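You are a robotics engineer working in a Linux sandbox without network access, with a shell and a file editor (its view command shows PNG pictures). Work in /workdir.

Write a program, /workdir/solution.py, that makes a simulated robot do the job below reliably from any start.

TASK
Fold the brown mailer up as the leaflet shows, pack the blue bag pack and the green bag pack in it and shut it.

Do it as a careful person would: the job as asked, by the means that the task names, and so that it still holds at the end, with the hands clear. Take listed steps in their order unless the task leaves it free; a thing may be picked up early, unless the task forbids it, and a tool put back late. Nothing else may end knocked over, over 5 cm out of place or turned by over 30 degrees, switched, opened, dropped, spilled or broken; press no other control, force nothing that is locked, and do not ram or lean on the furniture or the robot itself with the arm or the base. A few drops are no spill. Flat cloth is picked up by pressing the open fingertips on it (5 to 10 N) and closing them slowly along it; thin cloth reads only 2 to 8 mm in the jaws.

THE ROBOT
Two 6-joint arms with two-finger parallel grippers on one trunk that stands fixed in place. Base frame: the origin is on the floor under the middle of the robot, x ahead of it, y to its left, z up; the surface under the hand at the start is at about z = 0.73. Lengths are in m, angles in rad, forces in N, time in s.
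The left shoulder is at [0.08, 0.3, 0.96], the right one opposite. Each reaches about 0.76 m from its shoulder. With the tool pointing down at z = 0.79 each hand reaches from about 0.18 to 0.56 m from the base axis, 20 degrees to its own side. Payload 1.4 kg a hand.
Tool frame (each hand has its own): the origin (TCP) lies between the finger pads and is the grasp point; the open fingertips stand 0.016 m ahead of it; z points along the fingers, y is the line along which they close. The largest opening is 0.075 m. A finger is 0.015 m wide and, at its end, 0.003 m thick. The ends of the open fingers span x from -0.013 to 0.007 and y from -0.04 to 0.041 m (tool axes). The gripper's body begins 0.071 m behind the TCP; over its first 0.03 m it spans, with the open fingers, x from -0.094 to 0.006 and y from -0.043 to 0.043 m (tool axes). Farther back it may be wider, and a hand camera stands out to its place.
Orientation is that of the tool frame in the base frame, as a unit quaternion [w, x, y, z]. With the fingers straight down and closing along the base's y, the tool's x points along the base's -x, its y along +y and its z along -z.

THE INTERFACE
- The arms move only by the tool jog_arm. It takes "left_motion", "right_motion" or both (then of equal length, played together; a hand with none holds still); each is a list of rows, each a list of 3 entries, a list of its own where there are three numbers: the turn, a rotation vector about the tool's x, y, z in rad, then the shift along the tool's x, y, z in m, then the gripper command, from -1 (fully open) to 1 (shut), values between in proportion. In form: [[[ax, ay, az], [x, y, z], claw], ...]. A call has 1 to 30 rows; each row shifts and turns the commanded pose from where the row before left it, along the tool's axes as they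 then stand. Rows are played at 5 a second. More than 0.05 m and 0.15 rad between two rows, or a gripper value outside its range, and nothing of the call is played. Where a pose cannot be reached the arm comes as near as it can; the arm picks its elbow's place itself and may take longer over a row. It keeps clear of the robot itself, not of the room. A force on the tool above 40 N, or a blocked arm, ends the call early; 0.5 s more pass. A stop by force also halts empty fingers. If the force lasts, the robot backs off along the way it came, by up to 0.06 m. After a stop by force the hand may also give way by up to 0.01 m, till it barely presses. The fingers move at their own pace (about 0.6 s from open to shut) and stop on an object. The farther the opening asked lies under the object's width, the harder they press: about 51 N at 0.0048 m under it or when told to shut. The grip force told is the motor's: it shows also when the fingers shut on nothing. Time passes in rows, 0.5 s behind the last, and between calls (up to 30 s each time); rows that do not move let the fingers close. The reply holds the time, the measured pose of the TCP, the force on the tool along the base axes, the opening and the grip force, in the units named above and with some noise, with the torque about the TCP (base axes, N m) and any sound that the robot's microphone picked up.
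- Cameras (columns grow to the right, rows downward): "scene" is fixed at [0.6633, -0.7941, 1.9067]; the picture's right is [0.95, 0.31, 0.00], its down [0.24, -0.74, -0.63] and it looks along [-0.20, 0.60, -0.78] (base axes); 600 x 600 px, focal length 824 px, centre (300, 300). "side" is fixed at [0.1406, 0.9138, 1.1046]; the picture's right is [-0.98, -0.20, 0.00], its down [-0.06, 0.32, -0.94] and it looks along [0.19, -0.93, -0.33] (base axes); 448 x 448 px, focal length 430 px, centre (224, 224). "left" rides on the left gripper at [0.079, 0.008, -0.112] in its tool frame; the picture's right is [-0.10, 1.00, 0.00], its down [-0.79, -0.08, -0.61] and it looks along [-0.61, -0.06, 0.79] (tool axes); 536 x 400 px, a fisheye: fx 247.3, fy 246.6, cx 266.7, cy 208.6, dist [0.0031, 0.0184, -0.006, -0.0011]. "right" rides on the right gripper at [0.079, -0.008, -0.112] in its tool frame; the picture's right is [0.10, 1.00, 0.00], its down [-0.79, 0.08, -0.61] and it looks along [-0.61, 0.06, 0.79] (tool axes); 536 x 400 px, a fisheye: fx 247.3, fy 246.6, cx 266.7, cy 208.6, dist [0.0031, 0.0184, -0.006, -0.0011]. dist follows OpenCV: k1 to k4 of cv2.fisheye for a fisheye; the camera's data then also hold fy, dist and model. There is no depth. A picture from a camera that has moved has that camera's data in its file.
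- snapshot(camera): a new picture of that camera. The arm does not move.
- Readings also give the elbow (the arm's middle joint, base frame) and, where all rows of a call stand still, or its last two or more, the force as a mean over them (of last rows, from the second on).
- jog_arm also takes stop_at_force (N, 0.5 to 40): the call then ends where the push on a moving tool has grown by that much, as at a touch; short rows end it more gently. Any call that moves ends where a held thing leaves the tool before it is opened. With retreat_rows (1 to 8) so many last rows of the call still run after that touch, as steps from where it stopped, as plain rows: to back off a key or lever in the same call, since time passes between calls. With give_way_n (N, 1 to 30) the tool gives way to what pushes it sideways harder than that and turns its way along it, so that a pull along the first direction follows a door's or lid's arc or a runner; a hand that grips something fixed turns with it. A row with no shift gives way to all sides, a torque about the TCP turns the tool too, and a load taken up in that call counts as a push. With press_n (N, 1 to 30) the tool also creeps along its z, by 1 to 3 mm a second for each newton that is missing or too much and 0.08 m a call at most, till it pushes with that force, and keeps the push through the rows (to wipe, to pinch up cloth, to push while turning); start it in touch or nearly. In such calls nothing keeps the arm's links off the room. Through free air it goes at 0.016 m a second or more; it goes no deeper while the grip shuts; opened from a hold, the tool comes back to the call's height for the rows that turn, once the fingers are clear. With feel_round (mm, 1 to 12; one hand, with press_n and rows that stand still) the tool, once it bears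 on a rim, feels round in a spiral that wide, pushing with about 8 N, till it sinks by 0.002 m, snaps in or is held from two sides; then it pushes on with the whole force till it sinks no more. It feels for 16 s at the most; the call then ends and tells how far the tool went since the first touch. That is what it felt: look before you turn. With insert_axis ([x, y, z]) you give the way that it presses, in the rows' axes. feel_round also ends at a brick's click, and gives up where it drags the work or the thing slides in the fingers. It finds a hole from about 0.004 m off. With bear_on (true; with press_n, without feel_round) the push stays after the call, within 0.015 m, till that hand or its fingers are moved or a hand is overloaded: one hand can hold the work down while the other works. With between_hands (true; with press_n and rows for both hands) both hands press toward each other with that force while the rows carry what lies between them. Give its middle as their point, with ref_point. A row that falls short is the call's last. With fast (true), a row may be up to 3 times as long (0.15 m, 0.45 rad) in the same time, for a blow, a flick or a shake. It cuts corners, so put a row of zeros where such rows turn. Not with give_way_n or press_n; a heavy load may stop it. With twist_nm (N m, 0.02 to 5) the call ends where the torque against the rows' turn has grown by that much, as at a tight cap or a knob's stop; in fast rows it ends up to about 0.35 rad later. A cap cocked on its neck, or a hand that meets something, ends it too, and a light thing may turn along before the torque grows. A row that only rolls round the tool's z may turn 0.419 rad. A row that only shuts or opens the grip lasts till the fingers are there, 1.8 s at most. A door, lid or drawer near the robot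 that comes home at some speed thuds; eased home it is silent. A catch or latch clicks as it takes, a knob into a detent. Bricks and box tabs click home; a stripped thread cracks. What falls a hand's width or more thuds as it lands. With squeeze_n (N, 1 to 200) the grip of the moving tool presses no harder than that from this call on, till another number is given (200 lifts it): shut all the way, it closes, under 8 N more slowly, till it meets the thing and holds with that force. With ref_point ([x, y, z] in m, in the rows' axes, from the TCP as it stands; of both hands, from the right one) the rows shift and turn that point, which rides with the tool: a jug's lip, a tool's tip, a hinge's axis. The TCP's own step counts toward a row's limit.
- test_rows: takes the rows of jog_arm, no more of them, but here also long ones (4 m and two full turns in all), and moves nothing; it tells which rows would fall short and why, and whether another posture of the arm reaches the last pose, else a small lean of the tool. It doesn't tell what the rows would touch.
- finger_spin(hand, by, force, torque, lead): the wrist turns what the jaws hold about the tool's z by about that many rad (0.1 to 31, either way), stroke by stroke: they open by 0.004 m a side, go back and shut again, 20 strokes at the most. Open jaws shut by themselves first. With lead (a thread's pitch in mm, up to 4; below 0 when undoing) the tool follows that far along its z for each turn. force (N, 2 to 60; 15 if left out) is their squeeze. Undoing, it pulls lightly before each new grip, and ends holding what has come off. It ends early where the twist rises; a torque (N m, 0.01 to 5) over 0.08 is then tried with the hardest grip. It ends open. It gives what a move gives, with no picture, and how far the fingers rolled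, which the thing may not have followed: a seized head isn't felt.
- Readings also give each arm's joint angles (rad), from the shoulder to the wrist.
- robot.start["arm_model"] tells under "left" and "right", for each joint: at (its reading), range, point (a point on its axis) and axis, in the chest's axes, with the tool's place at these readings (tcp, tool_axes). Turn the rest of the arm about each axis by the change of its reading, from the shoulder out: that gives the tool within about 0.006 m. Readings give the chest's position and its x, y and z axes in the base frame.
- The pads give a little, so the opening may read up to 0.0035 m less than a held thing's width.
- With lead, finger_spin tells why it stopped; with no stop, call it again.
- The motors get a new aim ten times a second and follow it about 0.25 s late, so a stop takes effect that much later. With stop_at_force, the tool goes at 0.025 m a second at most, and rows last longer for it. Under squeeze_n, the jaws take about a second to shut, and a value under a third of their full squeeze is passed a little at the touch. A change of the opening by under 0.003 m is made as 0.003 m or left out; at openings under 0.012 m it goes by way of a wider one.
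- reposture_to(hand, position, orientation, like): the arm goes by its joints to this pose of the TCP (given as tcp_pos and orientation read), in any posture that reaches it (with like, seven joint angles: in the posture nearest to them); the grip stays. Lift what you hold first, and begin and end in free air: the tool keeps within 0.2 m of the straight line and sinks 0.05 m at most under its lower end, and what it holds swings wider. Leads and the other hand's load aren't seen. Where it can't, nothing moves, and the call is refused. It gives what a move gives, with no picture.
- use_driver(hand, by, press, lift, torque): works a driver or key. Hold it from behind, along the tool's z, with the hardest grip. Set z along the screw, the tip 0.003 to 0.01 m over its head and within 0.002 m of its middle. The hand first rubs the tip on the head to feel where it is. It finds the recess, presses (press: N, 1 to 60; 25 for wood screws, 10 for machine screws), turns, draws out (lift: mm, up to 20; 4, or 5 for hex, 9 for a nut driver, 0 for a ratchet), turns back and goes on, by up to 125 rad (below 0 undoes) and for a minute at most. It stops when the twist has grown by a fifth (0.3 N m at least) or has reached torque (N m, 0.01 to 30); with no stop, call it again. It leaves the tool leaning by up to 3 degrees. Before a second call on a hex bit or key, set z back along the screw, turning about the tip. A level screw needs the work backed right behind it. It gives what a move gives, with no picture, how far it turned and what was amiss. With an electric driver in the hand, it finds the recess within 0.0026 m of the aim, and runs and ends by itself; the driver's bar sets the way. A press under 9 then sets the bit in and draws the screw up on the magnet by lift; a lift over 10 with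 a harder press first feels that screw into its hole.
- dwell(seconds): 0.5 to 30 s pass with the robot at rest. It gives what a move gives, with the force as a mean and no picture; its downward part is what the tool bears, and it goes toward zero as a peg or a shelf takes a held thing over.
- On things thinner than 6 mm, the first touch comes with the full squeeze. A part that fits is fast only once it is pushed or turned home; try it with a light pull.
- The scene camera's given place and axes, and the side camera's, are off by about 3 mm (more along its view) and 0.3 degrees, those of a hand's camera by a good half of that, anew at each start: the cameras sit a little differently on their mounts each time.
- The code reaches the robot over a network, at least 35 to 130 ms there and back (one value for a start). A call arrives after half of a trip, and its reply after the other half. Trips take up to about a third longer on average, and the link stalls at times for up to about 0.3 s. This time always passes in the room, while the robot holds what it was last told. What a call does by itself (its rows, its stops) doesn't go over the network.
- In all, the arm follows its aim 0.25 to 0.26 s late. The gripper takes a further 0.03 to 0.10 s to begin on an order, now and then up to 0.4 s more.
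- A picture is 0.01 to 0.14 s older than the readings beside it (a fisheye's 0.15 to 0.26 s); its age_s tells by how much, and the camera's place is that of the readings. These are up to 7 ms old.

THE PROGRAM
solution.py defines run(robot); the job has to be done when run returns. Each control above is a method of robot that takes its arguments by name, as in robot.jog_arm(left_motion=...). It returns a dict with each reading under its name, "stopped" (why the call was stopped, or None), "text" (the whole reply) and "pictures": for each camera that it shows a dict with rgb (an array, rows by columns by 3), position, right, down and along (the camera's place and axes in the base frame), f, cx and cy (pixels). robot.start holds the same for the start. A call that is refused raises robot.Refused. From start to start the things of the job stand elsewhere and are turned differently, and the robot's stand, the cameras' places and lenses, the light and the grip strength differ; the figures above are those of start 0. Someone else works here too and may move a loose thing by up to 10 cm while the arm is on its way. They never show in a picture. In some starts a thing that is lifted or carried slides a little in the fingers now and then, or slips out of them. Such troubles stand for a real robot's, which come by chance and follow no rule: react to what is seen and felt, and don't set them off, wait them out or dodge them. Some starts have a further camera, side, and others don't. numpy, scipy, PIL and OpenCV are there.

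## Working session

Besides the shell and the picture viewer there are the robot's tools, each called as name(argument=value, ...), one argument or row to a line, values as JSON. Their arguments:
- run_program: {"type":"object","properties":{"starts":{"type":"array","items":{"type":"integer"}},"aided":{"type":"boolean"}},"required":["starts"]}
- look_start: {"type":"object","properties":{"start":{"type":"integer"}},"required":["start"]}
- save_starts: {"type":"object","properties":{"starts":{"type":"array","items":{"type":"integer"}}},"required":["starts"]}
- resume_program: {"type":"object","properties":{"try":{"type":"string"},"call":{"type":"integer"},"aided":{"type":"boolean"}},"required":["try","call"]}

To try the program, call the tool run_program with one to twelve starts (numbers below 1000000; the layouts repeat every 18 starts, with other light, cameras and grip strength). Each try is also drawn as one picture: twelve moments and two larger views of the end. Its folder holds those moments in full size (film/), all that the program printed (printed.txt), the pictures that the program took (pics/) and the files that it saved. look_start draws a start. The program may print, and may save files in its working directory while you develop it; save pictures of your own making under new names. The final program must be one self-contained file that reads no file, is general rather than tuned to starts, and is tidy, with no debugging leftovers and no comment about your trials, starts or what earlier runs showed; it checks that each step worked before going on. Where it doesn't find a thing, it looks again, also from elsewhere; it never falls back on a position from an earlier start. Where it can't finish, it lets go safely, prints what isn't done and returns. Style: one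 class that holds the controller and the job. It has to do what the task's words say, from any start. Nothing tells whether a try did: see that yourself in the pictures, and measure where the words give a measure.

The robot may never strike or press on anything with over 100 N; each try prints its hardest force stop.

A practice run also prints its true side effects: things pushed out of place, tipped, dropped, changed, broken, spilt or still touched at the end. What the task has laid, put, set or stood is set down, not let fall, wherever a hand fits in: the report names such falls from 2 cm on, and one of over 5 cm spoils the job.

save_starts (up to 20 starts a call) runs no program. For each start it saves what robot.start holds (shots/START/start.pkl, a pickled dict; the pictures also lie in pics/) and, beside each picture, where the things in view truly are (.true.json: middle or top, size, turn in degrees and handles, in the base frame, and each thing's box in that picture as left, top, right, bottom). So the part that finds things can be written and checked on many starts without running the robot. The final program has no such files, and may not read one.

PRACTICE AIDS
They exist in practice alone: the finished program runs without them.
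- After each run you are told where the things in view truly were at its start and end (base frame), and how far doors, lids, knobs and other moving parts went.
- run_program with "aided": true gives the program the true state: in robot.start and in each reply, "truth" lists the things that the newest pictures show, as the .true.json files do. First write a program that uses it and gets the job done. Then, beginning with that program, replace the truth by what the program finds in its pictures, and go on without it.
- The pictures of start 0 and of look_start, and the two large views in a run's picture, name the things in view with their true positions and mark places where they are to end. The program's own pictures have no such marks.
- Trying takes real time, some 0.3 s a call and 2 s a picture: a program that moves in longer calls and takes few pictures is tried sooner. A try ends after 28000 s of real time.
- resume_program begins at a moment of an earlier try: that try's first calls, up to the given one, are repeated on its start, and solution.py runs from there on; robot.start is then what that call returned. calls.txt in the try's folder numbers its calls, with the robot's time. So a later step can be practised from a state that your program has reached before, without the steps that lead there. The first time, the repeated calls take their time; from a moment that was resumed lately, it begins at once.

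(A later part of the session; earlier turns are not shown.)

View /workdir/m127_end.png

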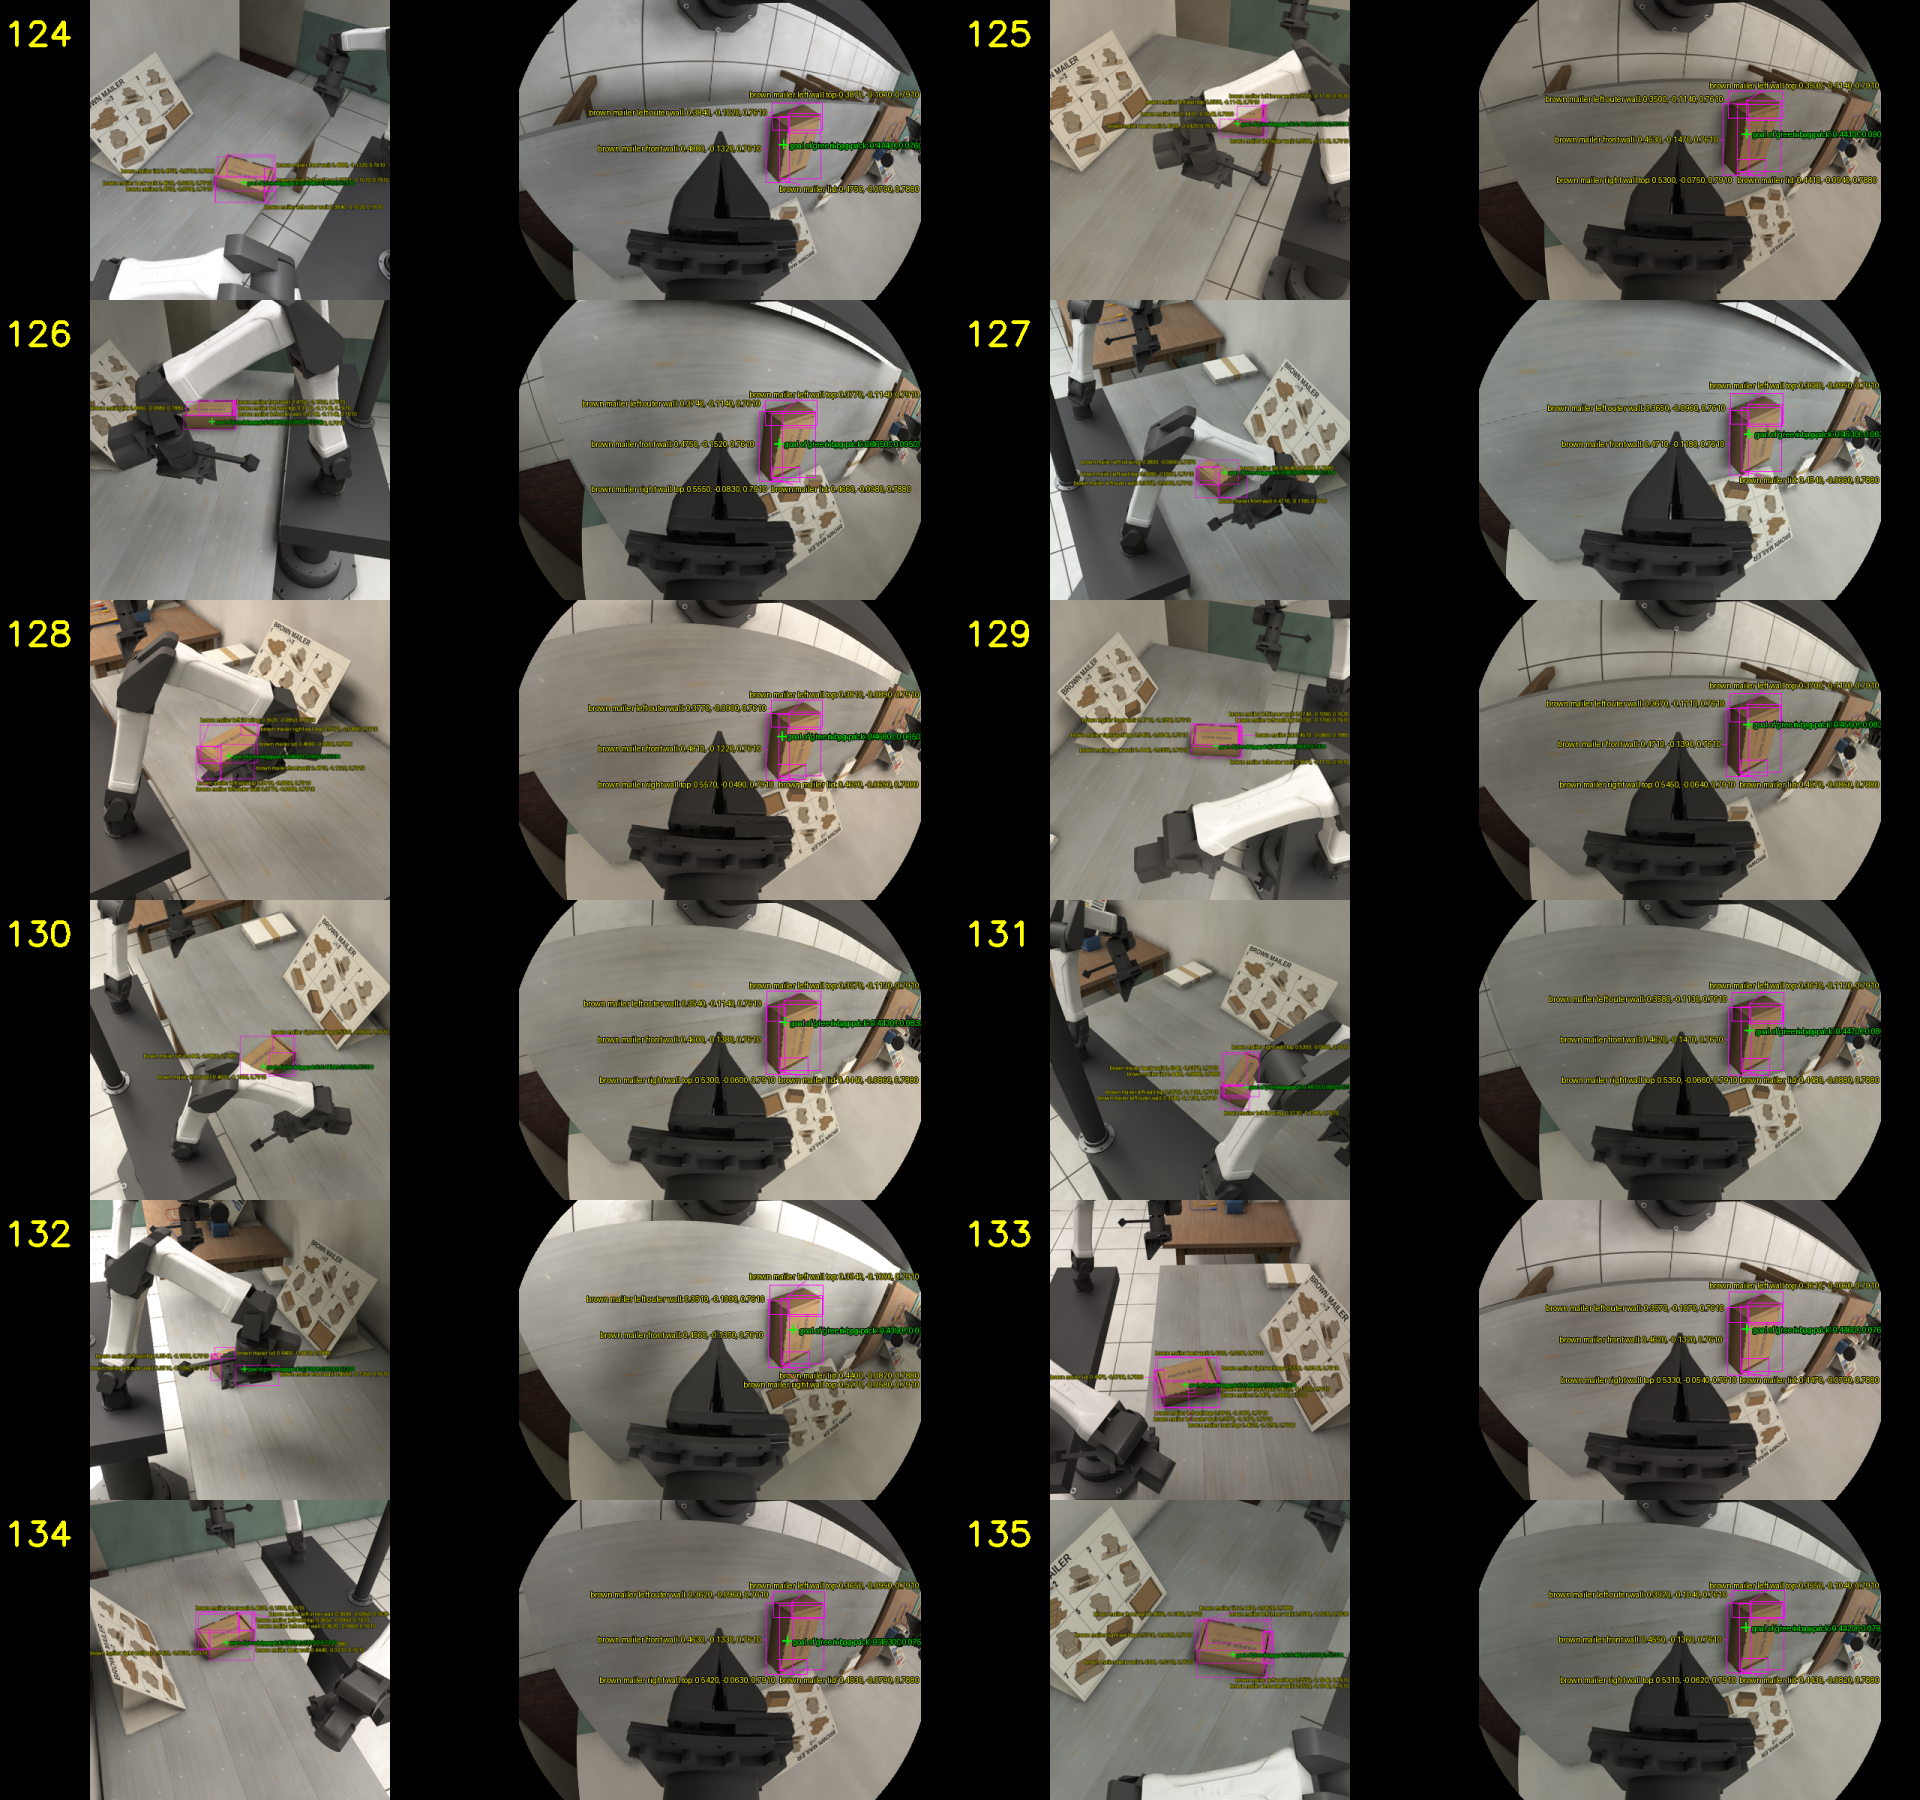

